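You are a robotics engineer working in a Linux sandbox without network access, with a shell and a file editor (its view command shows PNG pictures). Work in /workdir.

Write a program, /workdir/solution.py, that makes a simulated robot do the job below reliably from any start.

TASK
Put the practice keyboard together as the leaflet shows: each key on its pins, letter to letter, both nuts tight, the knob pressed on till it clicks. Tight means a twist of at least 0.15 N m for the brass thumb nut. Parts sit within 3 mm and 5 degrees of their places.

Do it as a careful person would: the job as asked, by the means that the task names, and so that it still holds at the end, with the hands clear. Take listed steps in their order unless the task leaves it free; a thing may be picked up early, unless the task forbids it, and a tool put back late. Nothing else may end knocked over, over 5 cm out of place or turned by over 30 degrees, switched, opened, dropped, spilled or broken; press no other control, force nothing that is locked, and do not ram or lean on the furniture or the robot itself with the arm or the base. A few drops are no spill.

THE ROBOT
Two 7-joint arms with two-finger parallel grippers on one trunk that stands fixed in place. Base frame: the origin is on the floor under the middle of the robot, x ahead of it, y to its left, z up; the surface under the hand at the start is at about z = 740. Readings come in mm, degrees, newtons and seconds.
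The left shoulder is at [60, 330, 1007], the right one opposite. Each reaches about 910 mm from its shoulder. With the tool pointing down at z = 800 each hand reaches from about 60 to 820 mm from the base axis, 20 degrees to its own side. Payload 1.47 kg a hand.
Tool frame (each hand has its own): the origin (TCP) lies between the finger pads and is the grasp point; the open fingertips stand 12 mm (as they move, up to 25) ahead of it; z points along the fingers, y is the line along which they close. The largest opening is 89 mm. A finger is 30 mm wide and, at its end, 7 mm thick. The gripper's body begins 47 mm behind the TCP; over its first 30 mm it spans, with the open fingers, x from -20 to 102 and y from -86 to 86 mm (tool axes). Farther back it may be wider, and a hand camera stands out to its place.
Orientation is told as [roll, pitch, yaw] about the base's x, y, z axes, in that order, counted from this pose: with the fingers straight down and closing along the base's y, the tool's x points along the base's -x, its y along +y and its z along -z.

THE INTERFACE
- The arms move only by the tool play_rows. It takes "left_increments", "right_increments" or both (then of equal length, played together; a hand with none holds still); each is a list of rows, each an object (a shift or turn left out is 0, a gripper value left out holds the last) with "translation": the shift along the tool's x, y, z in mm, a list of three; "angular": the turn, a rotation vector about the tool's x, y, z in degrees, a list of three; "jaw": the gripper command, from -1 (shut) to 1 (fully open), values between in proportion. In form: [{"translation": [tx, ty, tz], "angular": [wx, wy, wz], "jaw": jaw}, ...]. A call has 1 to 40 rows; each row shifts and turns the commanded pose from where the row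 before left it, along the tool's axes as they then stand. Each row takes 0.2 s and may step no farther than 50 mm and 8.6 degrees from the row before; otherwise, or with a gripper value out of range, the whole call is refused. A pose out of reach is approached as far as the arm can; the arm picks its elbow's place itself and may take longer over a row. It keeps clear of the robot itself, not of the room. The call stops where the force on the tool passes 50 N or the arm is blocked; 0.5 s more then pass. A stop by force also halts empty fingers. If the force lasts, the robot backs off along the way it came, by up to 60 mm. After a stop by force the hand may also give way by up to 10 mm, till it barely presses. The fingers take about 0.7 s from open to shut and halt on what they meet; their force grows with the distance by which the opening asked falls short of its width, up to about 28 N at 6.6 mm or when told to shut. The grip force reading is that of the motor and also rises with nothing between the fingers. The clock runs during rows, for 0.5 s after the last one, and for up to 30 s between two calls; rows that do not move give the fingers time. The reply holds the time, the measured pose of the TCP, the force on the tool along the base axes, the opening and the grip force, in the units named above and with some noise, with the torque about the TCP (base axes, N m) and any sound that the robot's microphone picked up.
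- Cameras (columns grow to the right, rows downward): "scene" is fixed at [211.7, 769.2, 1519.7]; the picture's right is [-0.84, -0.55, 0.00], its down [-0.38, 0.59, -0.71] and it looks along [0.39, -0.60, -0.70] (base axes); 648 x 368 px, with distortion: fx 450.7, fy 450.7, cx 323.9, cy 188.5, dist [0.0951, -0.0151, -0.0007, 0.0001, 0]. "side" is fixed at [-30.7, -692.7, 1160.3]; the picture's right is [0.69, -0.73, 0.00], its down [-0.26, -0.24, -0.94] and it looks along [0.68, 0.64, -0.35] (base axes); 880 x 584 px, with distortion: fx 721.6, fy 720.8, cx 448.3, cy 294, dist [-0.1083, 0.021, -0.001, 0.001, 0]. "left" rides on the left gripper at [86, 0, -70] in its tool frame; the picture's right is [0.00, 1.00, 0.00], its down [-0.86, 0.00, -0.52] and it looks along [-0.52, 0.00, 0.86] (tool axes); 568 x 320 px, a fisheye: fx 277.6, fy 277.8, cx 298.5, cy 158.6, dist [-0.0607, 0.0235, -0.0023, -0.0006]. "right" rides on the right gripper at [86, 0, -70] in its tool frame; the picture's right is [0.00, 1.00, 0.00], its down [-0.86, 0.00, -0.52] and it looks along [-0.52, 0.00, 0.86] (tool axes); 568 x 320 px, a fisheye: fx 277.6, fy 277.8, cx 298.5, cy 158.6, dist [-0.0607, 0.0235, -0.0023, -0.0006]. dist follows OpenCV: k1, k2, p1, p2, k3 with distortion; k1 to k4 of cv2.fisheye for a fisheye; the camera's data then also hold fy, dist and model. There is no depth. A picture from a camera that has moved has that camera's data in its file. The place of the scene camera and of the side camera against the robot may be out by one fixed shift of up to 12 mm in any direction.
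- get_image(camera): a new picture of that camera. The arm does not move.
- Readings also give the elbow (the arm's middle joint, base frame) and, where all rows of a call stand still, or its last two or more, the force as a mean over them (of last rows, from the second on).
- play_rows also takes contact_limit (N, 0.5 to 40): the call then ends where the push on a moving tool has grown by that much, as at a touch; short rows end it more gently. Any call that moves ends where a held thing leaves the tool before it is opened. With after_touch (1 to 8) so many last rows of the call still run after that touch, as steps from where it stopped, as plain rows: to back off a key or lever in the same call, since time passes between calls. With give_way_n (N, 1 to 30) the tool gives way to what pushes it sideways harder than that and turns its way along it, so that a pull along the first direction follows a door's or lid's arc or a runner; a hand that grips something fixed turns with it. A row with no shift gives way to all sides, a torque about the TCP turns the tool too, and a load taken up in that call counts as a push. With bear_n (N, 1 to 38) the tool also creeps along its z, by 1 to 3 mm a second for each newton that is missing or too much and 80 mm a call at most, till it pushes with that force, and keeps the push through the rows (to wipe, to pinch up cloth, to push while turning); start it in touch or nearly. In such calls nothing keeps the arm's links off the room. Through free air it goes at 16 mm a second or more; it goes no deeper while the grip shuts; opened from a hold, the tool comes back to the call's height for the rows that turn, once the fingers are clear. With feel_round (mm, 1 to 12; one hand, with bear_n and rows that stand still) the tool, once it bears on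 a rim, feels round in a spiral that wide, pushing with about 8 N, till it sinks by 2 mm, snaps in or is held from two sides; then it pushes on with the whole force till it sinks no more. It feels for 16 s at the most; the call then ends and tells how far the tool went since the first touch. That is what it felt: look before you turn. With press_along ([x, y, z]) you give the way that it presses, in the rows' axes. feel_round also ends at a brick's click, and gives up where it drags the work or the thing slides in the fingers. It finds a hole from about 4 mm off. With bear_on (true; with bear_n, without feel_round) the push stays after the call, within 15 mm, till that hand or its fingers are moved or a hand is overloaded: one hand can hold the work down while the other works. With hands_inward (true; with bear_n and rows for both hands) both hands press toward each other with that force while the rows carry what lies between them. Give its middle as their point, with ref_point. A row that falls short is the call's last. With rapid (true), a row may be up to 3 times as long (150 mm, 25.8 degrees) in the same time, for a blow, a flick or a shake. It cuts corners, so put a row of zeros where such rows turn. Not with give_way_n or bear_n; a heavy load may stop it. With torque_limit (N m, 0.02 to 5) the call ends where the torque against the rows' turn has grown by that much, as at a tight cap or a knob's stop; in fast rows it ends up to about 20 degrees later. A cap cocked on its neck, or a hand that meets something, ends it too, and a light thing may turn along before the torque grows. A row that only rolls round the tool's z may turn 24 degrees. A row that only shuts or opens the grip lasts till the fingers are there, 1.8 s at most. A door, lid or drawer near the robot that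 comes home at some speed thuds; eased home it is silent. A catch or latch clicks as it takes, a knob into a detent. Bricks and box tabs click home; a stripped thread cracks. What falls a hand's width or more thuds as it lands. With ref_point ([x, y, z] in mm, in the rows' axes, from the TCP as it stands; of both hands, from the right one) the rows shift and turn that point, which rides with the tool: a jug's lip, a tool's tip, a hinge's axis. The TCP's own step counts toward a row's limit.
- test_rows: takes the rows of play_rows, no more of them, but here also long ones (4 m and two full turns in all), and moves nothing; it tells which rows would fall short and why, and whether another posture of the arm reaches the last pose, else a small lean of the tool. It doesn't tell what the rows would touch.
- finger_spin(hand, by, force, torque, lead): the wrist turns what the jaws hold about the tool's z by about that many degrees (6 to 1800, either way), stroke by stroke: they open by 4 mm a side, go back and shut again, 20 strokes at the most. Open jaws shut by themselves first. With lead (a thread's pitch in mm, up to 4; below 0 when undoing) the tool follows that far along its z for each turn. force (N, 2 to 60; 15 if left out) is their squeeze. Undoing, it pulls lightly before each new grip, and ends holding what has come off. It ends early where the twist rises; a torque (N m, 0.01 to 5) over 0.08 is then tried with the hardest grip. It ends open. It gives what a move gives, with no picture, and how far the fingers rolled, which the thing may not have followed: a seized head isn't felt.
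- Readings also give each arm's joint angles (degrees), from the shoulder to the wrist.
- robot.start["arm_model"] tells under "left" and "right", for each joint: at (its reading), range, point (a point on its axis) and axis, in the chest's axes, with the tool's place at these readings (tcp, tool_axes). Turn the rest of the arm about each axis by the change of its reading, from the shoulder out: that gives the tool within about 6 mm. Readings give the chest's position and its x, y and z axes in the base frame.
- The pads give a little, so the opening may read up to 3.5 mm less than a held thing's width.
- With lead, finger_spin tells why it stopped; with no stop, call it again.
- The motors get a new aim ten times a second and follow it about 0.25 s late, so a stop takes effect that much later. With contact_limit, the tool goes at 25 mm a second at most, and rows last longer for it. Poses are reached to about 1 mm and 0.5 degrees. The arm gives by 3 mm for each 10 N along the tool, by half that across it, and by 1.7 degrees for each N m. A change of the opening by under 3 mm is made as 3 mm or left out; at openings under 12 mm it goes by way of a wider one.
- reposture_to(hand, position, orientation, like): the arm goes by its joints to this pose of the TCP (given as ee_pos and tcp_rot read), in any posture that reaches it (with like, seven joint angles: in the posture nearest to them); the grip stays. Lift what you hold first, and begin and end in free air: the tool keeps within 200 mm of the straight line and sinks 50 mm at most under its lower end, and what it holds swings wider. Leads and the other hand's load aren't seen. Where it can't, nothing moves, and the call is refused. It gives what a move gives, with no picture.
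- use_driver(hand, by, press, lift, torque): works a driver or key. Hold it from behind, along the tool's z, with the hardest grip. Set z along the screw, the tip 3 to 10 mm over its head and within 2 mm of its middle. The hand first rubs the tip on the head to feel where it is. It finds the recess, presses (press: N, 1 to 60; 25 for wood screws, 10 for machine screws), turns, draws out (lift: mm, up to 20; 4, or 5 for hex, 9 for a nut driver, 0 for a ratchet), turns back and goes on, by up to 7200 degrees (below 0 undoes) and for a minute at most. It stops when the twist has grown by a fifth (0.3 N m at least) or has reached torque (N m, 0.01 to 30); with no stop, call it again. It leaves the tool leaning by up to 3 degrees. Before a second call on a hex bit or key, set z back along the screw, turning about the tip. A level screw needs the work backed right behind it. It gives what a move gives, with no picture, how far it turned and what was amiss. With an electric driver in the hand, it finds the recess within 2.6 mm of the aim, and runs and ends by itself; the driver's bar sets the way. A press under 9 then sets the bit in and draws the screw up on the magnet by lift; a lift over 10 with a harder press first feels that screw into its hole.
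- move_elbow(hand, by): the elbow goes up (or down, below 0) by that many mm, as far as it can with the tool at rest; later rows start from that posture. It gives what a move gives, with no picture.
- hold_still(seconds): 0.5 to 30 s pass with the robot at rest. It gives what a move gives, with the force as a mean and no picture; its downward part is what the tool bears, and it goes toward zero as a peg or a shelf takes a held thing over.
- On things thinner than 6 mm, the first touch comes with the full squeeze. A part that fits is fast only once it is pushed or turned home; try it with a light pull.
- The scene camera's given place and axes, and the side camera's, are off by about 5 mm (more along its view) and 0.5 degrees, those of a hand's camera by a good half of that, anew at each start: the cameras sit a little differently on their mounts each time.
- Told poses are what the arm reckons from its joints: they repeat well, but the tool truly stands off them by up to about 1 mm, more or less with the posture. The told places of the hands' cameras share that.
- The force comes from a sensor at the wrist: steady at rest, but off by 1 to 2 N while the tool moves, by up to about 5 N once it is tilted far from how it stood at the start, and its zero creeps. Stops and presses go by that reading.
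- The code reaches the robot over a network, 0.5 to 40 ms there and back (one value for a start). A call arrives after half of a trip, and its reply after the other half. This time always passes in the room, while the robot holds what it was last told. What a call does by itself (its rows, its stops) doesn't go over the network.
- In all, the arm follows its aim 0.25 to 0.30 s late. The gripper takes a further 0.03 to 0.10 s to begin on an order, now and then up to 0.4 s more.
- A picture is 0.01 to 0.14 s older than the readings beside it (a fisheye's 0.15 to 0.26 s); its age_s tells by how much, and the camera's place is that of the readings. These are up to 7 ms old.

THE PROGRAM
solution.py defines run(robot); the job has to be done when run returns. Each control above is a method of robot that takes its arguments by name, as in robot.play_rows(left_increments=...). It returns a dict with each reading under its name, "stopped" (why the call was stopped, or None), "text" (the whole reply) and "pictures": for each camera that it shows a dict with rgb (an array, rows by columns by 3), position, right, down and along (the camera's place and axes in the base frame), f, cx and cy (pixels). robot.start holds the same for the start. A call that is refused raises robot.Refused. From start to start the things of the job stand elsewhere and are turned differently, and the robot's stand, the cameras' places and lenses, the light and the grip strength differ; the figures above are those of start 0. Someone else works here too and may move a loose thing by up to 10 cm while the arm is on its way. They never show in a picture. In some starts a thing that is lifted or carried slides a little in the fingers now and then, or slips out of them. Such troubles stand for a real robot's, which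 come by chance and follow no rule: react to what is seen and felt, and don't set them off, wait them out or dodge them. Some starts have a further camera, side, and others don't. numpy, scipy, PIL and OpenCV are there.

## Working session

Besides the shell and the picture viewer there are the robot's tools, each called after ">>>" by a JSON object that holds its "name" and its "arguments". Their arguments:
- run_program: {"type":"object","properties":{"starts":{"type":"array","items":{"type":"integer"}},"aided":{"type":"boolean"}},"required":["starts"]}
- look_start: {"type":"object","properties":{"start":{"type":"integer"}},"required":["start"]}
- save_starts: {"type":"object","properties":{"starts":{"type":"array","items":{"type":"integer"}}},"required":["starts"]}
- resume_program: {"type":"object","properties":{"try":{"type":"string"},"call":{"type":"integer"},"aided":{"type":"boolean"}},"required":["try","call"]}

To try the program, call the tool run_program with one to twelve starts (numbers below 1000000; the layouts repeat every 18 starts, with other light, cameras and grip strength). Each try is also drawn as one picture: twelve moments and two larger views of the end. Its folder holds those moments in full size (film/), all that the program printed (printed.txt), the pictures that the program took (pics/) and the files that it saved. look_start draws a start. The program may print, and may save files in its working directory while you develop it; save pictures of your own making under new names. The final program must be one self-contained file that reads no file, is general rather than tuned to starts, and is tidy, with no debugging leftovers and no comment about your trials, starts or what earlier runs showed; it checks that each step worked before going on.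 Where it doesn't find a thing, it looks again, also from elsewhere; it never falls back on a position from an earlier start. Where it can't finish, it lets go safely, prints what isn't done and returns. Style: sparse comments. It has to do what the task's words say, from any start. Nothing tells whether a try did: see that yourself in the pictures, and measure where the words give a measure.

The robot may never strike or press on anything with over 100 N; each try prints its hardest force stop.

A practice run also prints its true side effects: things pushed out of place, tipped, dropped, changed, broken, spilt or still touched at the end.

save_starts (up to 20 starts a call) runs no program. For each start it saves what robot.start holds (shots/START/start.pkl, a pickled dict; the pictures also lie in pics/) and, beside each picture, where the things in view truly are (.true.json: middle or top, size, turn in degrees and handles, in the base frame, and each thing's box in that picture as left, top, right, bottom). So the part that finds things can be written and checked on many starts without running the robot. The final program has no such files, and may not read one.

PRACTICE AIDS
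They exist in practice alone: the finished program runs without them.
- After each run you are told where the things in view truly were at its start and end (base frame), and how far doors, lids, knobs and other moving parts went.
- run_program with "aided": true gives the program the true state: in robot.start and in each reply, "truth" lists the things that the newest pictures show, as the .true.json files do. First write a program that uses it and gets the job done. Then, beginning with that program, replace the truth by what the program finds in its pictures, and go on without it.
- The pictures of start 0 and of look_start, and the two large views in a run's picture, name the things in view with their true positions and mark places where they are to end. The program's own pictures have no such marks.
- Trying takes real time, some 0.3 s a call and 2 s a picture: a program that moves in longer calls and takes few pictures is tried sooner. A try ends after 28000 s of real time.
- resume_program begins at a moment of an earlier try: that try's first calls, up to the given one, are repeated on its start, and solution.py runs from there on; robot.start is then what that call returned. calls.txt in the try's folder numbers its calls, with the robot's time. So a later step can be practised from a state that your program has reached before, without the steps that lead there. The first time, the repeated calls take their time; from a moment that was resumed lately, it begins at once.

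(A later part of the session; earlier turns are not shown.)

```bash
cd /workdir/dev; cat p1_core.py p2_fit.py
```

```text
"""Puts the practice keyboard together: black keys, white keys, top panel, nuts, knob."""
import contextlib
import itertools
import math

import cv2
import numpy as np
from scipy.spatial import ConvexHull
from scipy.spatial.transform import Rotation

TABLE = 740.0
UP = np.array([0.0, 0.0, 1.0])
DOWN = np.diag([-1.0, 1.0, -1.0])
UPPER_ARM, FOREARM, FOREARM_SKEW, WRIST_LENGTH, WRIST_OFFSET = 297.7, 351.2, 12.75, 246.9, 76.0


class Trouble(Exception):
    """A step did not come out as meant."""


# ---------------------------------------------------------------- poses

def turn(vector):
    return Rotation.from_rotvec(vector, degrees=True).as_matrix()


def turn_of(matrix):
    return Rotation.from_matrix(matrix).as_rotvec(degrees=True)


def frame(position=(0, 0, 0), axes=None):
    pose = np.eye(4)
    pose[:3, 3] = position
    if axes is not None:
        pose[:3, :3] = axes
    return pose


def flat(x, y, z, yaw):
    return frame((x, y, z), turn([0, 0, yaw]))


def tool(position, yaw, lean=(0, 0)):
    return frame(position, turn([lean[0], lean[1], 0]) @ turn([0, 0, yaw]) @ DOWN)


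def split(pose):
    """The yaw and lean that tool() makes this pose from."""
    axis = np.cross(-UP, pose[:3, 2])
    size = np.linalg.norm(axis)
    lean = axis * math.degrees(math.atan2(size, -pose[2, 2])) / max(size, 1e-9)
    level = turn(-lean) @ pose[:3, :3] @ DOWN
    return math.degrees(math.atan2(level[1, 0], level[0, 0])), lean[:2]


def inverse(pose):
    return np.linalg.inv(pose)


def apply(pose, points):
    return np.asarray(points, float) @ pose[:3, :3].T + pose[:3, 3]


def nudged(pose, change):
    return pose @ frame(change[:3], turn(change[3:6]))


def difference(pose, other):
    """The change that nudges one pose into the other."""
    change = inverse(pose) @ other
    return np.r_[change[:3, 3], turn_of(change[:3, :3])]


def within(change, mm, degrees):
    return np.linalg.norm(change[:3]) <= mm and np.linalg.norm(change[3:6]) <= degrees


def shifted(pose, by):
    return frame(by) @ pose


def raised(pose, by):
    return shifted(pose, (0, 0, by))


def backed(pose, by):
    return pose @ frame((0, 0, -by))


def yaw_of(pose):
    return math.degrees(math.atan2(pose[1, 0], pose[0, 0]))


def wrap(angle):
    return (angle + 180.0) % 360.0 - 180.0


def tip_length(opening):
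    return math.sqrt(55.0 ** 2 - ((opening - 17.0) / 2) ** 2) - 29.8


# ---------------------------------------------------------------- cameras

MOUNT = frame((86.0, 0.0, -70.0), turn([0, -31.15, 0]) @ turn([0, 0, 90]))


class View:
    """One picture, with its lens and the pose it was taken from."""

    def __init__(self, picture, hand=None, opening=None, mount=None, tool_pose=None):
        self.rgb = np.asarray(picture["rgb"], np.float32)
        self.focal = np.array([picture["f"], picture.get("fy", picture["f"])], float)
        self.centre = np.array([picture["cx"], picture["cy"]], float)
        self.dist = np.r_[picture.get("dist", ()), np.zeros(5)]
        self.fisheye = picture.get("model") == "fisheye"
        axes = np.stack([picture["right"], picture["down"], picture["along"]], 1)
        self.told = frame(picture["position"], Rotation.from_matrix(axes).as_matrix())
        self.hand, self.opening, self.masks = hand, opening, {}
        self.tool = self.told @ inverse(MOUNT) if tool_pose is None else tool_pose
        self.pose = self.told if mount is None else nudged(self.told, mount)

    def pixels(self, points, pose=None):
        x, y, z = np.moveaxis(apply(inverse(self.pose if pose is None else pose), points), -1, 0)
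        k = self.dist
        if self.fisheye:
            r = np.hypot(x, y) + 1e-9
            t = np.minimum(np.arctan2(r, z), 1.6)
            q = t * t
            scale = t * (1 + q * (k[0] + q * (k[1] + q * (k[2] + q * k[3])))) / r
            u, v = x * scale, y * scale
        else:
            z = np.maximum(z, 1e-3)
            x, y = np.clip(x / z, -1.3, 1.3), np.clip(y / z, -1.3, 1.3)
            q = x * x + y * y
            scale = 1 + q * (k[0] + q * (k[1] + q * k[4]))
            u = x * scale + 2 * k[2] * x * y + k[3] * (q + 2 * x * x)
            v = y * scale + 2 * k[3] * x * y + k[2] * (q + 2 * y * y)
        return np.stack([u, v], -1) * self.focal + self.centre

    def sample(self, pixels, image=None, how=cv2.INTER_LINEAR):
        grid = np.asarray(pixels, np.float32)
        rows = grid.reshape(1, -1, 2) if grid.ndim == 2 else grid
        found = cv2.remap(self.rgb if image is None else image, rows, None, how)
        return found[0] if grid.ndim == 2 else found

    def clear(self, grow=2):
        """Mask of the pixels that show neither the fingers nor the lens's rim."""
        key = (grow, self.pose.tobytes())
        if key not in self.masks:
            v, u = np.ogrid[:self.rgb.shape[0], :self.rgb.shape[1]]
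            mask = (np.hypot(u - self.centre[0], v - self.centre[1]) < 0.98 * self.focal[0]).astype(np.uint8)
            mask[[0, -1]] = mask[:, [0, -1]] = 0
            for side, block in itertools.product((-1, 1), finger_blocks(self.opening)):
                corners = self.pixels(apply(self.tool, block * (1, side, 1)))
                cv2.fillConvexPoly(mask, cv2.convexHull(np.round(corners).astype(np.int32)), 0)
            self.masks[key] = cv2.erode(mask, np.ones((2 * grow + 1,) * 2, np.uint8))
        return self.masks[key]

    def from_above(self, area, z, step, image=None):
        """The plane at height z as a picture whose rows run along x and columns along y."""
        x, y = np.mgrid[area[0]:area[1]:step, area[2]:area[3]:step]
        pixels = self.pixels(np.stack([x, y, np.full(x.shape, float(z))], -1))
        seen = self.sample(pixels, self.clear(4 if self.hand else 1), cv2.INTER_NEAREST) > 0
        return self.sample(pixels, image), seen


def box(xs, ys, zs):
    return np.array(list(itertools.product(xs, ys, zs)), float)


def finger_blocks(opening):
    half, tip = opening / 2, tip_length(opening)
    return [box((-15, 15), (half, half + 7), (tip - 42, tip)),
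            box((-10, 10), (half, half + 13), (tip - 42, tip - 18)),
            np.vstack([box((-15, 15), (half - 1, half + 18), (tip - 40,)),
                       box((-15, 15), (half - 10, half + 55), (tip - 75,))])]


# ---------------------------------------------------------------- arms

class Arm:
    def __init__(self, robot, name):
        self.robot, self.name = robot, name
        self.side = 1 if name == "left" else -1
        self.reply = robot.start
        point = robot.start["arm_model"][name]["point"][1]
        self.shoulder = np.array(robot.start["chest position"]) + point
        self.mount, self.home = np.zeros(6), tool((320, 340 * self.side, 1090), 28 * self.side)
        self.parked, self.clicked, self.balked = False, False, []
        self.resync()

    def call(self, control, **arguments):
        try:
            self.reply = getattr(self.robot, control)(**arguments)
        except self.robot.Refused as refusal:
            raise Trouble(f"{control} was refused: {refusal}")
        sounds = self.reply["text"].partition("heard:")[2].partition("\n")[0]
        self.clicked |= "snap" in sounds or "click" in sounds
        return self.reply["stopped"]

    def read(self, what):
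        return np.array(self.reply[f"{self.name}_{what}"], float)

    @property
    def pose(self):
        axes = Rotation.from_euler("xyz", self.read("tcp_rot"), degrees=True).as_matrix()
        return frame(self.read("ee_pos"), axes @ DOWN)

    @property
    def opening(self):
        return float(self.read("gripper_width"))

    @property
    def load(self):
        return np.r_[self.read("ft_force"), self.read("moment")]

    def resync(self):
        self.aim, self.trust = self.pose, 1
        self.wind = self.winding(self.aim, self.read("joint angles")[6] + 180)

    def bearing(self, position):
        return math.degrees(math.atan2(position[1] - self.shoulder[1], position[0] - self.shoulder[0]))

    def winding(self, pose, near=180):
        """The tool's yaw against the arm's bearing; the last joint allows 5 to 355."""
        bearing = np.arctan2(pose[..., 1, 3] - self.shoulder[1], pose[..., 0, 3] - self.shoulder[0])
        yaw = np.arctan2(-pose[..., 0, 1] - pose[..., 1, 0], pose[..., 1, 1] - pose[..., 0, 0])
        return near + wrap(self.side * np.degrees(yaw - bearing) - near)

    def wrist(self, pose):
        """The way from the shoulder to the wrist at this pose."""
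        z = pose[..., :3, 2]
        behind = pose[..., :3, 3] - WRIST_LENGTH * z - self.shoulder
        across = behind - (behind * z).sum(-1, keepdims=True) * z
        return behind - WRIST_OFFSET * across / np.linalg.norm(across, axis=-1, keepdims=True)

    def slack(self, pose):
        """How many mm the arm could still stretch at this pose."""
        return UPPER_ARM + FOREARM - np.linalg.norm(self.wrist(pose), axis=-1)

    def bend(self, pose):
        """How many degrees the hand is bent down from the forearm; at 0 the wrist flips over."""
        wrist, z = self.wrist(pose), pose[..., :3, 2]
        length, level = np.linalg.norm(wrist, axis=-1), np.linalg.norm(wrist[..., :2], axis=-1)
        slope = np.arccos(np.clip((length ** 2 + FOREARM ** 2 - UPPER_ARM ** 2) / (2 * length * FOREARM), -1, 1))
        slope += math.radians(FOREARM_SKEW) - np.arctan2(wrist[..., 2], level)
        return np.degrees(np.arcsin(-z[..., 2] * np.cos(slope) - (z * wrist)[..., :2].sum(-1) / level * np.sin(slope)))

    def within_reach(self, pose, slack=6):
        """The pose, leant outward as far as the arm needs it."""
        outward = math.radians(self.bearing(pose[:3, 3]))
        more = turn([math.sin(outward), -math.cos(outward), 0])
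        pose = pose.copy()
        for _ in range(60):
            if self.slack(pose) >= slack:
                break
            pose[:3, :3] = more @ pose[:3, :3]
        return pose

    def rows(self, poses, step=48.0, angle=8.3):
        rows, last = [], self.aim
        for pose in poses:
            shift = pose[:3, 3] - last[:3, 3]
            spin = turn_of(last[:3, :3].T @ pose[:3, :3])
            count = max(1, math.ceil(np.linalg.norm(shift) / step), math.ceil(np.linalg.norm(spin) / angle))
            for i in range(count):
                axes = last[:3, :3] @ turn(spin * i / count)
                rows.append({"translation": (axes.T @ shift / count).tolist(), "angular": (spin / count).tolist()})
            last = pose
        return rows

    def play(self, rows, **options):
        return self.call("play_rows", **{self.name + "_increments": rows}, **options)

    def follow(self, poses, step=48.0, opening=None):
        """Moves through free air."""
        rows = self.rows(poses, step)
        if opening is not None:
            rows[0]["jaw"] = jaw_for(opening)
        for first in range(0, len(rows), 40):
            stopped = self.play(rows[first:first + 40])
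            if self.hindered():
                self.balk([self.aim] + poses)
            if stopped:
                self.resync()
                raise Trouble(f"the {self.name} arm was stopped: {stopped}")
        self.aim = poses[-1].copy()
        self.wind = self.winding(self.aim, self.read("joint angles")[6] + 180)
        if self.astray():
            self.rest()
            if self.astray():
                self.resync()
                raise Trouble(f"the {self.name} arm fell short")

    def hindered(self):
        return "out of reach" in self.reply["text"] or "leant on" in self.reply["text"]

    def balk(self, poses):
        """Backs away along a path whose end the arm could not get to, and remembers the place."""
        self.resync()
        self.balked.append((poses[-1][:2, 3], 50))
        here = np.argmin([np.linalg.norm(difference(self.aim, pose)) for pose in poses])
        self.play(self.rows(poses[max(here - 1, 0)::-1][:6])[:40])
        self.resync()
        raise Trouble(f"a place was out of the {self.name} arm's reach")

    def error(self):
        return difference(self.aim, self.pose)

    def astray(self):
        return not within(self.error(), 6, 2)

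    def sweep(self, start, goal, wind):
        """Poses from start to goal that turn the wrist the way it can go; also the final winding."""
        end = self.winding(goal, wind)
        if not -6 <= end <= 366:
            end %= 360
        lean, lean_end = split(start)[1], split(goal)[1]
        shift = goal[:3, 3] - start[:3, 3]
        yaw_change = self.side * (end - wind) + self.bearing(goal[:3, 3]) - self.bearing(start[:3, 3])
        count = math.ceil(max(np.linalg.norm(shift) / 45, (abs(yaw_change) + np.linalg.norm(lean_end - lean)) / 7.3))
        poses = []
        for part in np.r_[0.35, 1:count, count - 0.35] / count if count > 1 else []:
            position = start[:3, 3] + shift * part
            yaw = self.bearing(position) + self.side * (wind + (end - wind) * part)
            poses.append(self.within_reach(tool(position, yaw, lean + (lean_end - lean) * part), 4))
        return poses + [goal], end

    def path(self, goals):
        poses, last, wind = [], self.aim, self.wind
        for goal in goals:
            more, wind = self.sweep(last, goal, wind)
            poses += more
            last = goal
        return poses

    def move(self, *goals, **options):
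        self.follow(self.path(goals), **options)

    def settle(self, goal):
        """Moves to a pose nearby and corrects till the readings agree with it."""
        self.move(goal)
        for _ in range(3):
            error = difference(self.pose, goal)
            if within(error * (1, 1, 0.4, 0.5, 0.5, 1), 0.35, 0.17):
                break
            self.follow([nudged(self.aim, 0.85 * error)])

    def touch(self, goal, limit, step):
        """Goes straight to the goal unless it meets something; tells how many mm were left."""
        start, way = self.aim, goal[:3, 3] - self.aim[:3, 3]
        rows = self.rows([goal], max(step, np.linalg.norm(way) / 39))
        if not self.play(rows, contact_limit=limit):
            if self.hindered():
                self.balk([start, goal])
            self.aim = goal.copy()
            return 0.0
        part = np.clip((self.pose[:3, 3] - start[:3, 3]) @ way / (way @ way), 0, 1)
        self.aim = frame(start[:3, 3] + part * way, start[:3, :3] @ turn(part * turn_of(start[:3, :3].T @ goal[:3, :3])))
        return max(0.01, (1 - part) * float(np.linalg.norm(way)))

    def bear(self, rows, force):
        """Plays rows while pushing along the tool."""
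        stopped = self.play(rows, bear_n=force)
        self.resync()
        if stopped:
            raise Trouble(f"the {self.name} arm was stopped: {stopped}")

    def unwind(self):
        """Turns the wrist away from its end stop, if it stands near it."""
        angle = self.read("joint angles")[6]
        if abs(angle) > 160:
            self.follow([frame(self.aim[:3, 3], turn([0, 0, -math.copysign(25, angle) * self.side]) @ self.aim[:3, :3])])

    def unflip(self):
        """Takes an arm whose wrist has flipped over back to its usual posture, high over the table."""
        angles = self.read("joint angles")
        if angles[5] < 0 or abs(angles[4]) > 100:
            self.play(self.rows([raised(self.aim, 1040 - self.aim[2, 3])]))
            self.call("reposture_to", hand=self.name, position=[440, 120 * self.side, 1060],
                      orientation=[0, 0, 90 * self.side], like=[*map(float, angles[:4]), 0, 80, -60])
            log('unflip', angles, self.read("joint angles"), self.pose[:3, 3])  #dev
            self.resync()
            self.lift_elbow()

    def lift_elbow(self):
        """Brings an elbow that has swung out to a side back up, clear of what stands round the table."""
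        line = self.aim[:3, 3] - WRIST_LENGTH * self.aim[:3, 2] - self.shoulder
        line /= np.linalg.norm(line)
        out = self.read("elbow") - self.shoulder
        out -= (out @ line) * line
        top = np.linalg.norm(out) * np.linalg.norm(line[:2])
        if out[2] < 0.87 * top and top - out[2] > 10:
            before = (self.pose, self.read("elbow"), self.read("joint angles"))  #dev
            with contextlib.suppress(Trouble):
                self.call("move_elbow", hand=self.name, by=float(top - out[2]))
            log('elbow', round(top - out[2]), before[1], self.read("elbow"), before[2][6], self.read("joint angles")[6], difference(before[0], self.pose), self.reply['stopped'])  #dev
            self.resync()

    def grip(self, opening):
        for _ in range(3):
            if not self.play([{"jaw": jaw_for(opening)}]):
                break
            self.resync()
        return self.opening

    def rest(self):
        """Waits till the arm stands; the commanded pose is the running mean of what the readings then say of it."""
        self.call("hold_still", seconds=0.5)
        if not self.astray():
            self.trust = min(self.trust + 1, 8)
            self.aim = nudged(self.aim, self.error() / self.trust)

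    def look(self):
        self.rest()
        picture = self.robot.get_image(camera=self.name)["pictures"][self.name]
        return View(picture, self.name, self.opening, self.mount, self.pose)

    def eye_on(self, target, distance, yaw, pitch=0.0, most=270):
        """The tool pose from which the hand's camera looks at a point."""
        for more in range(0, 90, 5):
            pose = frame(target, turn([0, 0, yaw + self.side * more]) @ turn([0, pitch, 0]) @ DOWN @ MOUNT[:3, :3])
            pose = pose @ frame((0, 0, -distance)) @ inverse(MOUNT)
            if 15 < self.winding(pose) < most:
                break
        return self.within_reach(pose)


def jaw_for(opening):
    return float(np.clip(opening / 44.5 - 1, -1, 1))


# ---------------------------------------------------------------- fitting outlines to pictures

class Outline:
    """Points on a thing's edges, each with the way out of the thing and the colour step across the edge."""

    def __init__(self):
        self.points, self.tangents, self.outward, self.step = (np.zeros((0, 3)) for _ in range(4))
        self.tags = np.zeros(0, str)

    def add(self, points, tangents, outward, step, tag):
        count = len(points)
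        for name, value in (("points", points), ("tangents", tangents), ("outward", outward), ("step", step)):
            setattr(self, name, np.vstack([getattr(self, name), np.broadcast_to(value, (count, 3))]))
        self.tags = np.r_[self.tags, np.broadcast_to(tag, count)]
        return self

    def line(self, a, b, step, tag="", spacing=4.0, outward=None):
        """Seen from above, the thing lies to the left of the way from a to b."""
        a, b = np.array(a, float), np.array(b, float)
        length = np.linalg.norm(b - a)
        along = (b - a) / length
        count = max(1, round(length / spacing))
        inset = min(1.0, length / 4)
        places = inset + (np.arange(count) + 0.5) / count * (length - 2 * inset)
        outward = np.cross(along, UP) if outward is None else outward
        return self.add(a + places[:, None] * along, along, outward, step, tag)

    def ring(self, centre, radius, step, tag="", count=16):
        angles = np.arange(count) * 2 * np.pi / count
        outward = np.stack([np.cos(angles), np.sin(angles), 0 * angles], 1)
        return self.add(np.array(centre) + radius * outward, np.cross(UP, outward), outward, step, tag)

    def loop(self, corners, z, step, tag="", spacing=4.0):
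        for a, b in zip(corners, corners[1:] + corners[:1]):
            if math.dist(a, b) > 1:
                self.line((*a, z), (*b, z), step, tag, spacing)
        return self

    def join(self, other, shift=0.0):
        return self.add(other.points + shift, other.tangents, other.outward, other.step, other.tags)

    def moved(self, pose):
        axes = pose[:3, :3].T
        return Outline().add(apply(pose, self.points), self.tangents @ axes, self.outward @ axes, self.step, self.tags)

    def only(self, keep):
        part = Outline()
        for name in vars(self):
            setattr(part, name, getattr(self, name)[keep])
        return part


def find_edges(view, camera, pose, outline, reach, clear):
    """Looks across each projected point, up to reach pixels, for the expected colour step."""
    pixels = view.pixels(apply(pose, outline.points), camera)
    along = view.pixels(apply(pose, outline.points + 0.2 * outline.tangents), camera) - pixels
    out = view.pixels(apply(pose, outline.points + 0.2 * outline.outward), camera) - pixels
    along /= np.linalg.norm(along, axis=1, keepdims=True) + 1e-9
    normal = along[:, ::-1] * (1, -1)
    normal *= np.where((normal * out).sum(1) < 0, -1, 1)[:, None]
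    offsets = np.arange(-reach - 1.25, reach + 1.26, 0.25)
    grid = pixels[:, None] + offsets[None, :, None] * normal[:, None]
    colour = sum(view.sample(grid + side * along[:, None], how=cv2.INTER_CUBIC) for side in (-0.7, 0, 0.7)) / 3
    level = (colour * outline.step[:, None]).sum(2)
    drop = level[:, :-8] - level[:, 8:]
    offsets = offsets[4:-4]
    peaks = (drop[:, 1:-1] >= drop[:, :-2]) & (drop[:, 1:-1] > drop[:, 2:])
    merit = np.where(peaks, drop[:, 1:-1] * (1 - 0.35 * (offsets[1:-1] / reach) ** 2), 0)
    best = merit.argmax(1) + 1
    row = np.arange(len(best))
    before, top, after = drop[row, best - 1], drop[row, best], drop[row, best + 1]
    offset = offsets[best] + 0.125 * np.clip((before - after) / np.minimum(before - 2 * top + after, -1e-6), -1, 1)
    found = pixels + offset[:, None] * normal
    seen = view.sample(pixels, clear, cv2.INTER_NEAREST) > 0
    strong = seen & (merit.max(1) > 7) & (view.sample(found, clear, cv2.INTER_NEAREST) > 0)
    return found, normal, strong, seen


class Fit:
    """Adjusts numbers so that outlines fall on edges; layout(numbers) gives (camera, pose) for each shot."""

    def __init__(self, shots, layout, spread, reaches, start=None):
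        spread = np.array(spread, float)
        masks = [view.clear() for view, _ in shots]
        x = np.zeros(len(spread)) if start is None else np.array(start, float)

        def misses(numbers):
            return np.concatenate([((view.pixels(apply(pose, outline.points), camera) - found) * normal).sum(1)
                                   for (view, outline), (camera, pose), (found, normal, _, _)
                                   in zip(shots, layout(numbers), edges)])

        for reach in reaches:
            edges = [find_edges(view, camera, pose, outline, reach, mask)
                     for (view, outline), (camera, pose), mask in zip(shots, layout(x), masks)]
            strong = np.concatenate([edge[2] for edge in edges])
            miss = misses(x)
            slope = np.stack([(misses(x + 0.01 * unit) - miss) / 0.01 for unit in np.eye(len(x))], 1)
            change = np.zeros(len(x))
            for scale in np.geomspace(reach, max(0.3, reach / 7), 6):
                weight = strong / (1 + ((miss + slope @ change) / scale) ** 2) ** 2 / max(0.35, reach / 5) ** 2
                stiffness = slope.T @ (weight[:, None] * slope) + np.diag(spread ** -2.0)
                change = -np.linalg.solve(stiffness, slope.T @ (weight * miss) + x / spread ** 2)
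            x = x + change
        self.x = x
        self.miss = misses(x)
        self.seen = np.concatenate([edge[3] for edge in edges])
        self.strong, self.good = strong, strong & (np.abs(self.miss) < 0.8)
        self.tags = np.concatenate([outline.tags for _, outline in shots])
        self.doubt = np.sqrt(np.diag(np.linalg.inv(stiffness)))

    def share(self, *tags):
        chosen = self.seen & (np.isin(self.tags, tags) if tags else True)
        return self.good[chosen].sum() / max(chosen.sum(), 1)

    def count(self, *tags):
        return int((self.good & (np.isin(self.tags, tags) if tags else True)).sum())


def fit_pose(views, outline, pose, spread, reaches):
    """The pose of a thing; spread tells how far each of its six numbers may be out."""
    fit = Fit([(view, outline) for view in views], lambda x: [(view.pose, nudged(pose, x)) for view in views],
              spread, reaches)
    fit.pose = nudged(pose, fit.x)
    return fit


# ---------------------------------------------------------------- the keyboard's base
# Its frame: x from the low keys to the high ones, y toward the back, z up from the table.

PITCH, LOW_C_X = 23.5, -60.0
DOT_Y, WHITE_PIN_Y, BLACK_PIN_Y, REAR_PIN_Y = -83.0, -52.0, -10.0, 64.0
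FLOOR_Z, FELT_Z, SEAT_Z, DECK_Z = 20.0, 21.4, 22.0, 39.5
BASE_X, BASE_Y, WELL_X, WELL_Y = (-149.7, 147.3), (-93.0, 89.0), (-72.5, 117.0), (-76.0, 77.0)
NOTES = ("low C", "D", "E", "F", "G", "A", "B", "high C")
DOT_COLOURS = ((205, 40, 35), (235, 135, 40), (225, 205, 50), (50, 165, 70), (50, 175, 220), (150, 105, 215),
               (235, 150, 200), (205, 40, 35))
BRIGHT = np.array([0.3, 0.59, 0.11])
REDDER = np.array([0.7, 0.0, -0.7])


def base_outline(felts):
    outline = Outline()
    for i in range(8):
        outline.ring((LOW_C_X + i * PITCH, DOT_Y, FLOOR_Z), 7.1, (0.65, 0.5, -0.2), "dot")
    for i in range(7):
        y = -66.45 + 6.48 * i
        outline.line((-137, y - 1.5, DECK_Z), (-88, y - 1.5, DECK_Z), -BRIGHT, "slot", 10)
        outline.line((-88, y + 1.5, DECK_Z), (-137, y + 1.5, DECK_Z), -BRIGHT, "slot", 10)
    if felts:
        for y in (WHITE_PIN_Y, BLACK_PIN_Y, REAR_PIN_Y):
            outline.line((-50, y - 8.15, FELT_Z), (100, y - 8.15, FELT_Z), REDDER, "felt", 8)
        for y in (WHITE_PIN_Y, BLACK_PIN_Y):
            outline.line((100, y + 8.15, FELT_Z), (-50, y + 8.15, FELT_Z), REDDER, "felt", 8)
    return outline


def spot_base(view):
    """A rough pose of the base from its row of coloured dots, or None."""
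    area, step = (330, 800, -400, 500), 1.5
    picture, seen = view.from_above(area, TABLE + FLOOR_Z, step)
    red, green, blue = np.moveaxis(np.log(picture + 20), -1, 0)
    rim = np.zeros((17, 17), np.float32)
    cv2.circle(rim, (8, 8), 7, 1)
    around = lambda image: cv2.filter2D(image, -1, rim / rim.sum())
    within = lambda image: cv2.GaussianBlur(image, (0, 0), 2)
    warm = np.log(picture[..., 0] + picture[..., 1] + 30)
    dot = np.clip(within(warm) - around(warm), -0.3, 0.6) * np.clip(around(blue - red) * 3, 0, 1) * seen
    tint = np.clip(within(blue - green), -0.5, 0.5) * np.clip(dot, 0, None)
    best = (2.2, None)
    for yaw in np.arange(-135, -44.9, 1.5):
        along = turn([0, 0, yaw])[:2, 0] * PITCH / step
        total = 0
        for i, sign in enumerate((0, -1, -1, -1, 0, 1, 1, 0)):
            rows, columns = (i - 3.5) * along
            move = np.float32([[1, 0, -columns], [0, 1, -rows]])
            total = total + cv2.warpAffine((dot + sign * tint).astype(np.float32), move, dot.shape[::-1])
        row, column = np.unravel_index(total.argmax(), total.shape)
        if total[row, column] > best[0]:
            middle = flat(area[0] + row * step, area[2] + column * step, TABLE, yaw)
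            best = (total[row, column], middle @ frame((-LOW_C_X - 3.5 * PITCH, -DOT_Y, 0)))
    return best[1]


def locate_base(view, felts=True):
    """The base as one picture shows it, whether or not that camera is calibrated."""
    pose = spot_base(view)
    if pose is None:
        return None
    outline = base_outline(felts)
    pose = fit_pose([view], outline.only(outline.tags != "slot"), pose, (6, 6, 6, 0.3, 0.3, 2), (5, 4, 3, 2)).pose
    fit = fit_pose([view], outline, pose, (3, 3, 3, 0.3, 0.3, 1), (2, 1.5, 1.5))
    return fit if fit.count("dot") > 60 and fit.share() > 0.55 else None


def calibrate(views, fits):
    """A hand camera's offset on its mount and the base's pose, from views of the base at several yaws."""
    first = fits[0].pose
    base = flat(first[0, 3], first[1, 3], TABLE, yaw_of(first))
    place = lambda x: base @ flat(x[6], x[7], x[8], x[9])
    marks = box((-60, 105), (-83, 64), (20,))
    spread = np.array([4, 4, 5, 0.4, 0.4, 0.4, 20, 20, 0.3, 5])

    def apart(x):
        gaps = [apply(inverse(nudged(view.told, x)) @ place(x), marks) - apply(inverse(view.pose) @ fit.pose, marks)
                for view, fit in zip(views, fits)]
        return np.r_[np.ravel(gaps) / 0.5, x / spread]

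    x = np.zeros(10)
    for _ in range(3):
        miss = apart(x)
        slope = np.stack([(apart(x + 0.01 * unit) - miss) / 0.01 for unit in np.eye(10)], 1)
        x = x - np.linalg.lstsq(slope, miss, rcond=None)[0]
    wobble = np.tile([0.1, 0.1, 0.15], len(views))
    layout = lambda x: [(shifted(nudged(view.told, x), x[10 + 3 * i:13 + 3 * i]), place(x))
                        for i, view in enumerate(views)]
    fit = Fit([(view, base_outline(True)) for view in views], layout, np.r_[spread, wobble], (2, 1.5, 1.5),
              np.r_[x, 0 * wobble])
    fit.mount, fit.pose = fit.x[:6], place(fit.x)
    return fit
```

```bash
cd /workdir/dev; cat p3_parts.py
```

```text
# ---------------------------------------------------------------- the loose parts
# A key's frame has the base's y, so that it only moves along x and z to its seat.

def slab(xs, ys, zs, top_xs=None, top_ys=None):
    ring = lambda x, y, z: np.array([(x[0], y[0], z), (x[1], y[0], z), (x[1], y[1], z), (x[0], y[1], z)], float)
    return ring(xs, ys, zs[0]), ring(top_xs or xs, top_ys or ys, zs[1])


def drum(radii, zs):
    angles = np.arange(24) * np.pi / 12
    return tuple(np.stack([r * np.cos(angles), r * np.sin(angles), 0 * angles + z], 1) for r, z in zip(radii, zs))


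class Shape:
    """A part as convex pieces, with the colour step at its rim and the marks on its top."""

    def __init__(self, name, pieces, step=None, marks=None):
        self.name, self.pieces, self.marks, self.step = name, pieces, marks or Outline(), step
        self.upright, self.angle, self.roll = self, 0, np.eye(4)
        self.corners = np.vstack([np.vstack(piece) for piece in pieces])
        self.low, self.high = self.corners.min(0), self.corners.max(0)
        self.middle = (self.low + self.high) / 2
        self.faces = [np.unique(ConvexHull(np.vstack(piece)).equations.round(6), axis=0) for piece in pieces]
        self.edges = Outline()
        for lower, upper in pieces:
            for a, b in [*zip(lower, np.roll(lower, 1, 0)), *zip(upper, np.roll(upper, 1, 0)), *zip(lower, upper)]:
                spacing = 1.5 if 8 < math.dist(a[:2], b[:2]) < 15 else 3.5
                self.edges.line(a, b, BRIGHT if step is None else step, "rim", spacing, outward=UP)

    def blocks(self, eye, points, before=np.inf):
        """Which sight lines from the eye through the points meet the part."""
        hit = np.zeros(len(points), bool)
        for faces in self.faces:
            closing = (points - eye) @ faces[:, :3].T
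            when = -(faces[:, :3] @ eye + faces[:, 3]) / np.where(np.abs(closing) < 1e-9, 1e-9, closing)
            enter = np.where(closing < 0, when, 0).max(1)
            hit |= (enter < np.where(closing >= 0, when, np.inf).min(1)) & (enter < before)
        return hit

    def outline(self, view, pose):
        eye = apply(inverse(pose), view.pose[:3, 3])
        points = self.edges.points
        side = np.cross(self.edges.tangents, points - eye)
        side /= np.linalg.norm(side, axis=1, keepdims=True) + 1e-9
        plus, minus = self.blocks(eye, points + 0.05 * side), self.blocks(eye, points - 0.05 * side)
        shown = (plus != minus) & (self.step is not None)
        rim = self.edges.only(shown)
        rim.outward = np.where(plus[:, None], -side, side)[shown]
        return rim.join(self.marks.only(~self.blocks(eye, self.marks.points, 0.995)))


KEY_FRONT, KEY_NOTCH, KEY_REAR, KEY_TOP, KEY_DOT_Y = -74.0, -26.0, 76.0, 16.0, -57.5
SLOT_EDGES = LOW_C_X - PITCH / 2 + np.r_[np.arange(5) * 3 * PITCH / 5, (3 + np.arange(8) * 4 / 7) * PITCH, 8 * PITCH]
SLOT_X = (SLOT_EDGES[:-1] + SLOT_EDGES[1:]) / 2
WHITE_SLOTS, BLACK_SLOTS = (0, 2, 4, 5, 7, 9, 11, 12), (1, 3, 6, 8, 10)


def white_key(index):
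    slot, centre = WHITE_SLOTS[index], LOW_C_X + index * PITCH
    tail = (SLOT_EDGES[slot] - centre + 0.5, SLOT_EDGES[slot + 1] - centre - 0.5)
    tint = np.array(DOT_COLOURS[index]) - 235.0
    marks = Outline().ring((0, KEY_DOT_Y, KEY_TOP), 8.6, tint / np.abs(tint).sum(), "dot", 24)
    marks.ring((SLOT_X[slot] - centre, REAR_PIN_Y, KEY_TOP), 2.5, -BRIGHT, "hole", 8)
    right = [(11.25, KEY_FRONT), (11.25, KEY_NOTCH), (tail[1], KEY_NOTCH), (tail[1], KEY_REAR)]
    left = [(tail[0], KEY_REAR), (tail[0], KEY_NOTCH), (-11.25, KEY_NOTCH), (-11.25, KEY_FRONT)]
    marks.loop(right + left, KEY_TOP, (0.1, 0.3, 0.6), "rim", 3.0)
    return Shape(NOTES[index], [slab((-11.25, 11.25), (KEY_FRONT, KEY_NOTCH), (0, KEY_TOP)),
                                slab(tail, (KEY_NOTCH - 1, KEY_REAR), (0, KEY_TOP))], marks=marks)


def panel_marks():
    marks = Outline().loop([(-110, -4), (110, -4), (110, 4), (-110, 4)], 12, (0.6, 0.4, 0), "stripe")
    for x in (-136, 136):
        marks.ring((x, 0, 12), 3.3, (0, -0.4, -0.6), "hole", 10)
    return marks


def black_marks():
    marks = Outline().ring((0, REAR_PIN_Y, KEY_TOP), 2.5, -BRIGHT, "hole", 12)
    return marks.line((-5, -20.5, 27), (5, -20.5, 27), -REDDER, "end", 1.2).line(
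        (5.5, 75.6, KEY_TOP), (-5.5, 75.6, KEY_TOP), -REDDER, "end", 1.2)


WHITE_KEYS = [white_key(index) for index in range(8)]
BLACK_KEY = Shape("black key", [slab((-5.75, 5.75), (-24.5, 75.6), (0, KEY_TOP)),
                                slab((-5.75, 5.75), (-24.5, 37.5), (KEY_TOP, 27), (-5, 5), (-20.5, 37.5))],
                  (-0.5, -0.3, -0.3), black_marks())
PANEL = Shape("top panel", [slab((-150, 150), (-25, 25), (0, 12))], -REDDER, panel_marks())
GOLD_RIM, GOLD_TOP = (0.4, 0.3, -1.0), (0.4, 0.6, -0.7)
NUT = Shape("nut", [drum((10.9, 11.85), (2.4, 11.5)), drum((11.85, 10.15), (11.5, 16))], GOLD_RIM,
            Outline().ring((0, 0, 16), 10.15, GOLD_TOP, "top", 24))
KNOB = Shape("knob", [drum((11.1, 11.8), (0.8, 10.6)), drum((11.8, 10.6), (10.6, 18))], GOLD_RIM,
             Outline().ring((0, 0, 18), 10.6, GOLD_TOP, "top", 24))


def is_round(shape):
    return shape.upright in (NUT, KNOB)


def spins(shape):
    return is_round(shape) and shape.angle != 90


def tumbled(shape, angle):
    """A part as it comes to rest when rolled over by about this angle."""
    marks = shape.marks.only(shape.marks.tags == "dot")
    pieces = shape.pieces + [drum((8.7, 8.7), (0, 2.4))] * (shape is NUT)
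    if shape in WHITE_KEYS:
        for x, y in ((0, WHITE_PIN_Y), (shape.pieces[1][0][:, 0].mean(), REAR_PIN_Y)):
            marks.ring((x, y, 0), 2.5, -BRIGHT, "hole", 8)
    if is_round(shape):
        marks.ring((0, 0, 0), 3.3, -BRIGHT, "hole", 12)
    axes = turn([0, angle, 0])
    faces = ConvexHull(np.vstack([ring for piece in pieces for ring in piece]) @ axes.T).equations
    face = max(faces[faces[:, 2] < -0.98], key=lambda face: face @ np.r_[axes @ shape.middle, 1])
    axes = turn(np.degrees(np.cross(face[:3], -UP))) @ axes
    roll = frame((-axes[0] @ shape.middle, 0, -face[3]), axes)
    rolled = Shape(shape.name, [tuple(apply(roll, ring) for ring in piece) for piece in pieces],
                   -REDDER if shape.step is None else shape.step, marks.moved(roll))
    rolled.upright, rolled.angle, rolled.roll = shape, angle, roll
    return rolled


TUMBLED = {shape: [tumbled(shape, angle) for angle in ((90, 180) if is_round(shape) else (90, 180, -90))]
           for shape in (*WHITE_KEYS, BLACK_KEY, NUT, KNOB)}


class Part:
    def __init__(self, shape, pose, merit=1.0):
        self.shape, self.pose, self.merit = shape, pose, merit

    @property
    def centre(self):
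        return apply(self.pose, self.shape.middle)

    def hides(self, view, points):
        local = inverse(self.pose)
        return self.shape.blocks(apply(local, view.pose[:3, 3]), apply(local, points), 0.99)

    def distance(self, points):
        """How far points lie beside the part, seen from above."""
        corners = apply(self.pose, self.shape.corners)[:, :2].astype(np.float32)
        middle, size, angle = cv2.minAreaRect(corners)
        local = (np.asarray(points)[..., :2] - middle) @ turn([0, 0, angle])[:2, :2]
        return np.linalg.norm(np.maximum(np.abs(local) - np.array(size) / 2, 0), axis=-1)


def fit_shape(views, shape, pose, spread, reaches):
    """Like fit_pose, but turning about the part's middle and with its rim as each view sees it."""
    middle = frame(shape.middle)
    place = lambda x: nudged(pose @ middle, x) @ inverse(middle)
    spread = np.r_[spread, [0.5] * 2 * (len(views) - 1)]
    layout = lambda x: [(shifted(view.pose, (*x[4 + 2 * i:6 + 2 * i], 0)) if i else view.pose, place(x))
                        for i, view in enumerate(views)]
    fit = None
    for stage in reaches:
        now = pose if fit is None else place(fit.x)
        fit = Fit([(view, shape.outline(view, now)) for view in views], layout, spread, stage, fit and fit.x)
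    fit.pose = place(fit.x)
    return fit


# ---------------------------------------------------------------- finding parts on the table

PALE, DARK, GOLD, BLUE = range(4)
UNSEEN = 9.0


def ramp(values, low, high):
    return np.clip((values - low) / (high - low), 0, 1)


def classify(view):
    """For each pixel, how pale, dark, golden, blue or wooden it is, judged against the table top."""
    if not hasattr(view, "classes"):
        soft = cv2.GaussianBlur(view.rgb, (0, 0), 0.8)
        warmth = np.log((soft[..., 0] + 12) / (soft[..., 2] + 12))
        light = (soft @ BRIGHT).astype(np.float32)
        likely = (view.clear(6) > 0) & (warmth > 0.2) & (warmth < 1.1) & (soft[..., 1] > 0.65 * soft[..., 0]) & (light > 60)
        usual = np.median(warmth[likely]) if likely.sum() > 2000 else 0.55
        weight = (likely & (np.abs(warmth - usual) < 0.25)).astype(np.float32) + 1e-5
        spread = lambda image: cv2.blur(cv2.blur(image, (31, 31)), (31, 31))
        shine = light / np.maximum(spread(light * weight) / spread(weight), 50)
        grey = ramp(warmth, 0.7 * usual, 0.35 * usual)
        blue = ramp(warmth, -0.35, -0.6) * ramp(soft[..., 2] - soft[..., 0], 12, 22)
        dark = np.maximum(ramp(shine, 0.55, 0.4), grey * ramp(shine, 0.75, 0.6)) * (1 - blue)
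        gold = ramp(warmth, usual + 0.35, usual + 0.7) * (1 - dark) * (soft[..., 1] > 0.55 * soft[..., 0])
        pale = grey * ramp(shine, 0.65, 0.85) * (1 - blue)
        wood = np.clip(1 - pale - dark - gold - blue, 0, 1) * (soft[..., 1] > 0.6 * soft[..., 0])
        view.classes = np.dstack([pale, dark, gold, blue]).astype(np.float32), wood.astype(np.float32)
        view.cold = ramp(warmth, 0.8 * usual, 0.4 * usual).astype(np.float32)
    return view.classes


def sharpness(view, points):
    """How well a view shows the table at these points."""
    ray = view.pose[:3, 3] - points
    distance = np.linalg.norm(ray, axis=-1)
    return (view.focal[0] / distance) ** 2 * np.maximum(ray[..., 2] / distance, 0) ** 3


class Chart:
    """What several views together show on the table, seen from above."""
    corner, step, size = np.array([160.0, -620.0]), 2.0, (440, 730)

    def __init__(self, views, level=0.0):
        x, y = np.mgrid[:self.size[0], :self.size[1]] * self.step + self.corner[:, None, None]
        self.points = points = np.stack([x, y, np.full(x.shape, TABLE + level + 14)], -1)
        total, self.cover, self.bare = 0, 0, False
        for view in views:
            pixels, ground, clear = view.pixels(points), view.pixels(points - 14 * UP), view.clear(4)
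            sharp = sharpness(view, points).astype(np.float32)
            weight = sharp * view.sample(pixels, clear, cv2.INTER_NEAREST)
            kinds, wood = classify(view)
            total = total + weight[..., None] * view.sample(pixels, kinds)
            self.cover = self.cover + weight
            self.bare = self.bare | (view.sample(ground, wood * clear) > 0.6) & (sharp > 0.01)
        self.classes = total / (self.cover[..., None] + 1e-3)

    def clear_off(self, part):
        covered = part.distance(self.points) < 3
        self.classes[covered], self.bare = 0, self.bare | covered

    @classmethod
    def cells(cls, points):
        return (np.asarray(points)[..., :2] - cls.corner) / cls.step

    @classmethod
    def index(cls, points):
        cells = np.round(cls.cells(points)).astype(np.int32)
        return tuple(np.clip(cells[..., i], 0, cls.size[i] - 1) for i in (0, 1))

    def bars(self, kind, length, width, rim, least):
        """Places where a bar of this kind stands out from what lies round it: (score, x, y, direction)."""
        image = np.ascontiguousarray(self.classes[..., kind])
        half = int((length / 2 + rim) / self.step) + 2
        row, column = np.mgrid[-half:half + 1, -half:half + 1] * self.step
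        best, heading = np.full(image.shape, -1.0, np.float32), np.zeros(image.shape)
        for angle in np.arange(0, 180, 450 / length) if length > width else [0]:
            c, s = math.cos(math.radians(angle)), math.sin(math.radians(angle))
            along, across = np.abs(row * c + column * s), np.abs(column * c - row * s)
            inside = ramp(along - length / 2, 1, -1) * ramp(across - width / 2, 1, -1)
            beside = (along < length / 2) * (np.abs(across - width / 2 - rim) < 3)
            beyond = (across < width / 2) * (np.abs(along - length / 2 - rim / 2) < 3)
            kernel = inside / inside.sum() - 0.7 * beside / beside.sum() - 0.3 * beyond / beyond.sum()
            score = cv2.filter2D(image, -1, kernel.astype(np.float32), borderType=cv2.BORDER_CONSTANT)
            heading[score > best] = angle
            best = np.maximum(best, score)
        on_table = cv2.blur(self.bare.astype(np.float32), (half + 15,) * 2) > 0.25
        rows, columns = np.nonzero(on_table & (best > least) & (best >= cv2.dilate(best, np.ones((11, 11), np.uint8))))
        return sorted(((best[r, c], *(self.corner + self.step * np.array([r, c])), heading[r, c]) for r, c in zip(rows, columns)), reverse=True)


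def best_views(views, pose, shape, count=3, least=0.02):
    """The views that show most of a part most sharply."""
    points = apply(pose, shape.edges.points[::5])
    merits = []
    for view in views:
        shown = view.sample(view.pixels(points), view.clear(), cv2.INTER_NEAREST).mean()
        merits.append(shown ** 2 * sharpness(view, points).mean() * (shown > 0.4))
    return [views[i] for i in np.argsort(merits)[::-1][:count] if merits[i] > max(least, 0.12 * max(merits))]


def circle(centre, radius, count=16):
    return Outline().ring(centre, radius, BRIGHT, count=count).points


def carry(poses, points):
    """The points as each of a stack of poses carries them."""
    return np.einsum("nij,pj->npi", poses[:, :3, :3], points) + poses[:, None, :3, 3]


def hue_of(colours):
    level = np.log(np.asarray(colours, float) + 25)
    return level - level.mean(-1, keepdims=True)


def dot_gaps(views, poses):
    """For a white key at each pose: how far the colour where its dot would be lies from each note's."""
    spots = np.vstack([circle((0, KEY_DOT_Y, KEY_TOP), 6.3, 12), circle((0, -39, KEY_TOP), 6, 6)])
    hues, gaps = hue_of(DOT_COLOURS), np.full((len(poses), 8), np.nan)
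    for view in views:
        pixels = view.pixels(carry(poses, spots))
        shown = (view.sample(pixels, view.clear(), cv2.INTER_NEAREST) > 0).mean(1) > 0.9
        shown &= sharpness(view, carry(poses, spots[:1])[:, 0]) > 0.06
        seen = hue_of(view.sample(pixels))
        white = seen[:, 12:].mean(1, keepdims=True)
        seen = seen[:, :12] - white
        strength = np.clip(seen.mean(1) @ hues.T / (hues ** 2).sum(1), 0.4, 1.4)
        apart = np.linalg.norm(seen[:, :, None] - strength[:, None, :, None] * hues, axis=-1).mean(1)
        gap = apart / (strength * np.linalg.norm(hues, axis=1)) + 2 * np.maximum(np.linalg.norm(white, axis=-1) - 0.15, 0)
        gaps = np.fmin(gaps, np.where(shown[:, None], gap, np.nan))
    return np.nan_to_num(gaps, nan=UNSEEN)


def hole_contrast(view, pose):
    """How much darker or warmer than its top a black key is where its hole should be."""
    line = box((-0.7, 0.7), REAR_PIN_Y + np.array([-1.5, 0, 1.5, -8, -6.5, 6.5, 8]), (KEY_TOP,))
    colours = np.log(view.sample(view.pixels(apply(pose, line))).reshape(2, 7, 3).mean(0) + 8)
    gaps = np.array([colours[around].mean(0) - colours[:3] for around in ([3, 4], [5, 6])])
    return np.maximum((gaps @ BRIGHT).min(0), (gaps @ -REDDER).min(0)).max()


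def cold_top(view, pose):
    """How much colder in colour the top of a black key is than what shows beside and beyond it."""
    classify(view)
    cold = lambda points: view.sample(view.pixels(apply(pose, points)), view.cold).mean()
    top = np.vstack([box((-3.5, 0, 3.5), np.linspace(-17, 35, 8), (27,)), box((-4, 4), (52, 58, 70), (KEY_TOP,))])
    ends = lambda out: np.vstack([box((-3, 0, 3), (-20.5 - out,), (27,)), box((-3, 0, 3), (75.6 + out,), (KEY_TOP,))])
    return (cold(top) - min(cold(top + (side, 0, 0)) for side in (-12, 12)) + cold(ends(-1.8)) - cold(ends(1.8))) / 2


def face_doubt(view, pose, shape):
    """How far the end of a nut or knob that a view shows belies its pose: the lower one has a hole, the upper none."""
    pose, shape = pose @ shape.roll, shape.upright
    eye = apply(inverse(pose), view.pose[:3, 3]) - shape.middle
    facing = eye[2] / np.linalg.norm(eye)
    middle, rim = (np.log(view.sample(view.pixels(apply(pose, circle((0, 0, shape.high[2] * (facing > 0)), radius)))) @ BRIGHT + 8)
                   for radius in (1.5, 6))
    hole = ramp(np.percentile(rim, 35) - middle.mean(), 0.08, 0.25)
    return ramp(abs(facing), 0.15, 0.3) * (hole if facing > 0 else 1 - hole)


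ROUGH, ROUGH_REACH = (5, 6, 0.3, 0.01, 0.01, 3), ((5, 4), (3, 2, 1.5))


def merit_of(part):
    return part.merit


def count_of(shape, parts):
    return sum(part.shape.upright is shape for part in parts)


def lying(shape, x, y, yaw):
    return flat(x, y, TABLE, yaw) @ frame(-shape.middle * (1, 1, 0))


def rated(views, shape, pose, reaches=ROUGH_REACH, known=False):
    """The part as fitted to the views that show it best, with a merit; a known white key need not show its dot."""
    near = best_views(views, pose, shape)
    if not near:
        return Part(shape, pose, 0.0)
    fit = fit_shape(near, shape, pose, ROUGH, reaches)
    merit = np.mean((fit.strong / (1 + (fit.miss / 0.9) ** 4))[fit.seen]) if fit.seen.any() else 0.0
    if shape in WHITE_KEYS:
        gap = dot_gaps(views, fit.pose[None])[0, WHITE_KEYS.index(shape)]
        merit -= 0.1 if known and gap == UNSEEN else 0.6 * np.clip(gap - 0.3, 0, 1)
    if shape is BLACK_KEY:
        merit += np.mean([0.25 * ramp(hole_contrast(view, fit.pose), 0.1, 0.5) + 0.25 * ramp(cold_top(view, fit.pose), 0.1, 0.9)
                          for view in near]) - 0.25
    if is_round(shape):
        merit -= 0.4 * np.mean([face_doubt(view, fit.pose, shape) for view in near])
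    return Part(shape, fit.pose, merit)


def refound(view, shape, pose, turnable=True):
    """The part in a close view, wherever near this pose it lies."""
    if is_round(shape):
        rounds = [[(x, y, 0) for x, y in ((0, 0), (5, 0), (-5, 0), (0, 5), (0, -5))]]
    else:
        rounds = [[(0, along, 0) for along in (0, 6, -6, 13, -13)], list(itertools.product((-6, 0, 6), (-7, 7), (-7, 0, 7)))]
    middle, best = frame(shape.middle), Part(shape, pose, 0.0)
    for starts in rounds:
        if best.merit < 0.75:
            starts = [flat(*((along, side) if shape is PANEL else (side, along)), 0, yaw) for side, along, yaw in starts]
            best = max([best] + [rated([view], shape, pose @ middle @ start @ inverse(middle), ((8, 5), (3, 2, 1.5)), True)
                                 for start in starts], key=merit_of)
    if shape is BLACK_KEY and turnable and best.merit < 0.7:
        other = refound(view, shape, lying(shape, *best.centre[:2], yaw_of(best.pose) + 180), False)
        return other if other.merit > best.merit + 0.15 else best
    return best


def polished(views, part):
    """The best match near a first one that may have caught on a shadow."""
    for _ in range(2):
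        if part.merit < 0.8:
            x, y = part.centre[:2]
            poses = [lying(part.shape, x, y, yaw_of(part.pose) + yaw) @ frame((side, along, 0))
                     for yaw in (-5, 5, 175, 185) for side in (-3, 3) for along in (-4, 4)]
            part = max([part] + [rated(views, part.shape, pose) for pose in poses], key=merit_of)
    return part


def best_way(views, ways, x, y, yaw):
    """The best match here among the ways in which a part may lie."""
    found = []
    for way in ways:
        if is_round(way):
            x, y = rated(views, way, lying(way, x, y, yaw)).centre[:2]
            found += [rated(views, way, lying(way, x, y, yaw + more)) for more in range(0, 360, 360 if spins(way) else 15)]
        else:
            found.append(polished(views, rated(views, way, lying(way, x, y, yaw))))
    log('ways', *[f'{w.angle}:{max(p.merit for p in found if p.shape is w):.2f}' for w in ways]) if not ways[0].angle else 0  #dev
    return max(found, key=merit_of)


def white_key_at(views, x, y, heading):
    found = []
    for yaw in (heading - 90, heading + 90):
        pose = lying(WHITE_KEYS[1], x, y, yaw)
        tries = np.array([pose @ frame((dx, dy, 0)) for dx in range(-8, 9, 2) for dy in range(-20, 21, 2)])
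        gaps = dot_gaps(views, tries)
        for index in np.argsort(gaps.min(0))[:3]:
            if gaps[:, index].min() < 0.6:
                found.append(rated(views, WHITE_KEYS[index], tries[gaps[:, index].argmin()]))
    return found


def guess_parts(views, chart, wanted):
    guesses = []
    if wanted & set(WHITE_KEYS):
        for _, x, y, heading in chart.bars(PALE, 150, 13, 15, 0.35)[:24]:
            guesses += white_key_at(views, x, y, heading)
    if BLACK_KEY in wanted:
        for score, x, y, heading in chart.bars(DARK, 98, 10, 16, 0.3)[:12]:
            best = max((rated(views, BLACK_KEY, lying(BLACK_KEY, x, y, heading + way) @ frame((0, along, 0)))
                        for way in (-90, 90) for along in (-6, 6)), key=merit_of)
            guesses.append(polished(views, best) if score > 0.6 else best)
    if wanted & {NUT, KNOB}:
        for _, x, y, _ in chart.bars(GOLD, 18, 18, 14, 0.25)[:8]:
            guesses += [rated(views, shape, lying(shape, x, y, 0)) for shape in (NUT, KNOB)]
    if PANEL in wanted:
        for _, x, y, heading in chart.bars(BLUE, 296, 46, 8, 0.35)[:3]:
            guesses.append(rated(views, PANEL, lying(PANEL, x, y, heading)))
    return guesses


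def guess_tumbled(views, chart, shape):
    bar = (GOLD, 18, 18, 14) if is_round(shape) else (DARK, 98, 18, 16) if shape is BLACK_KEY else (PALE, 150, 15, 15)
    guesses = [best_way(views, TUMBLED[shape], x, y, heading + 90) for _, x, y, heading in chart.bars(*bar, 0.25)[:5]]
    return [part for part in guesses if on_table(chart, part)]


def on_table(chart, part):
    low, high = part.shape.low - 16, part.shape.high + 16
    around = Outline().loop([low[:2], (high[0], low[1]), high[:2], (low[0], high[1])], 0, BRIGHT).points
    return chart.bare[chart.index(apply(part.pose, around))].mean() > (0.3 if part.merit > 0.75 else 0.55)


def strays_on(base, fitted, views):
    """Nuts and knobs that lie loose on the keyboard."""
    found = []
    for level in (DECK_Z - 0.5, DECK_Z + 12):
        chart = Chart(views, level)
        chart.bare = base.distance(chart.points) < 20
        for (_, x, y, _), shape in itertools.product(chart.bars(GOLD, 18, 18, 14, 0.25)[:5], (NUT, KNOB)):
            part = rated(views, shape, raised(lying(shape, x, y, 0), level))
            if part.merit > 0.68 and all(other.distance(part.centre) > 8 for other in fitted if is_round(other.shape)):
                found.append(part)
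    return found


def find_parts(views, chart, stock, earlier):
    """Matches for upright parts in stock; what was found earlier stands if it is now out of sight."""
    guesses = [part for part in guess_parts(views, chart, {shape for shape in stock if stock[shape]}) if on_table(chart, part)]
    return guesses + [rated(views, part.shape, part.pose, known=True) if best_views(views, part.pose, part.shape, least=0.25) else part
                      for part in earlier]


def choose_parts(guesses, stock, taken):
    """The best of the guesses, so many of each shape, no two in one place and none on the table where it is taken."""
    parts = []
    for part in sorted(guesses, key=merit_of, reverse=True):
        shape = part.shape
        inside = apply(part.pose, shape.middle + np.linspace(-0.4, 0.4, 9)[:, None] * (shape.high - shape.low) * (0, 1, 0))
        if (part.merit > (0.4 if is_round(shape) else 0.5) and count_of(shape.upright, parts) < stock[shape.upright]
                and all((other.distance(inside) > 0).mean() > 0.6 for other in parts + taken * bool(part.pose[2, 3] < TABLE + 20))):
            parts.append(part)
    return parts
```

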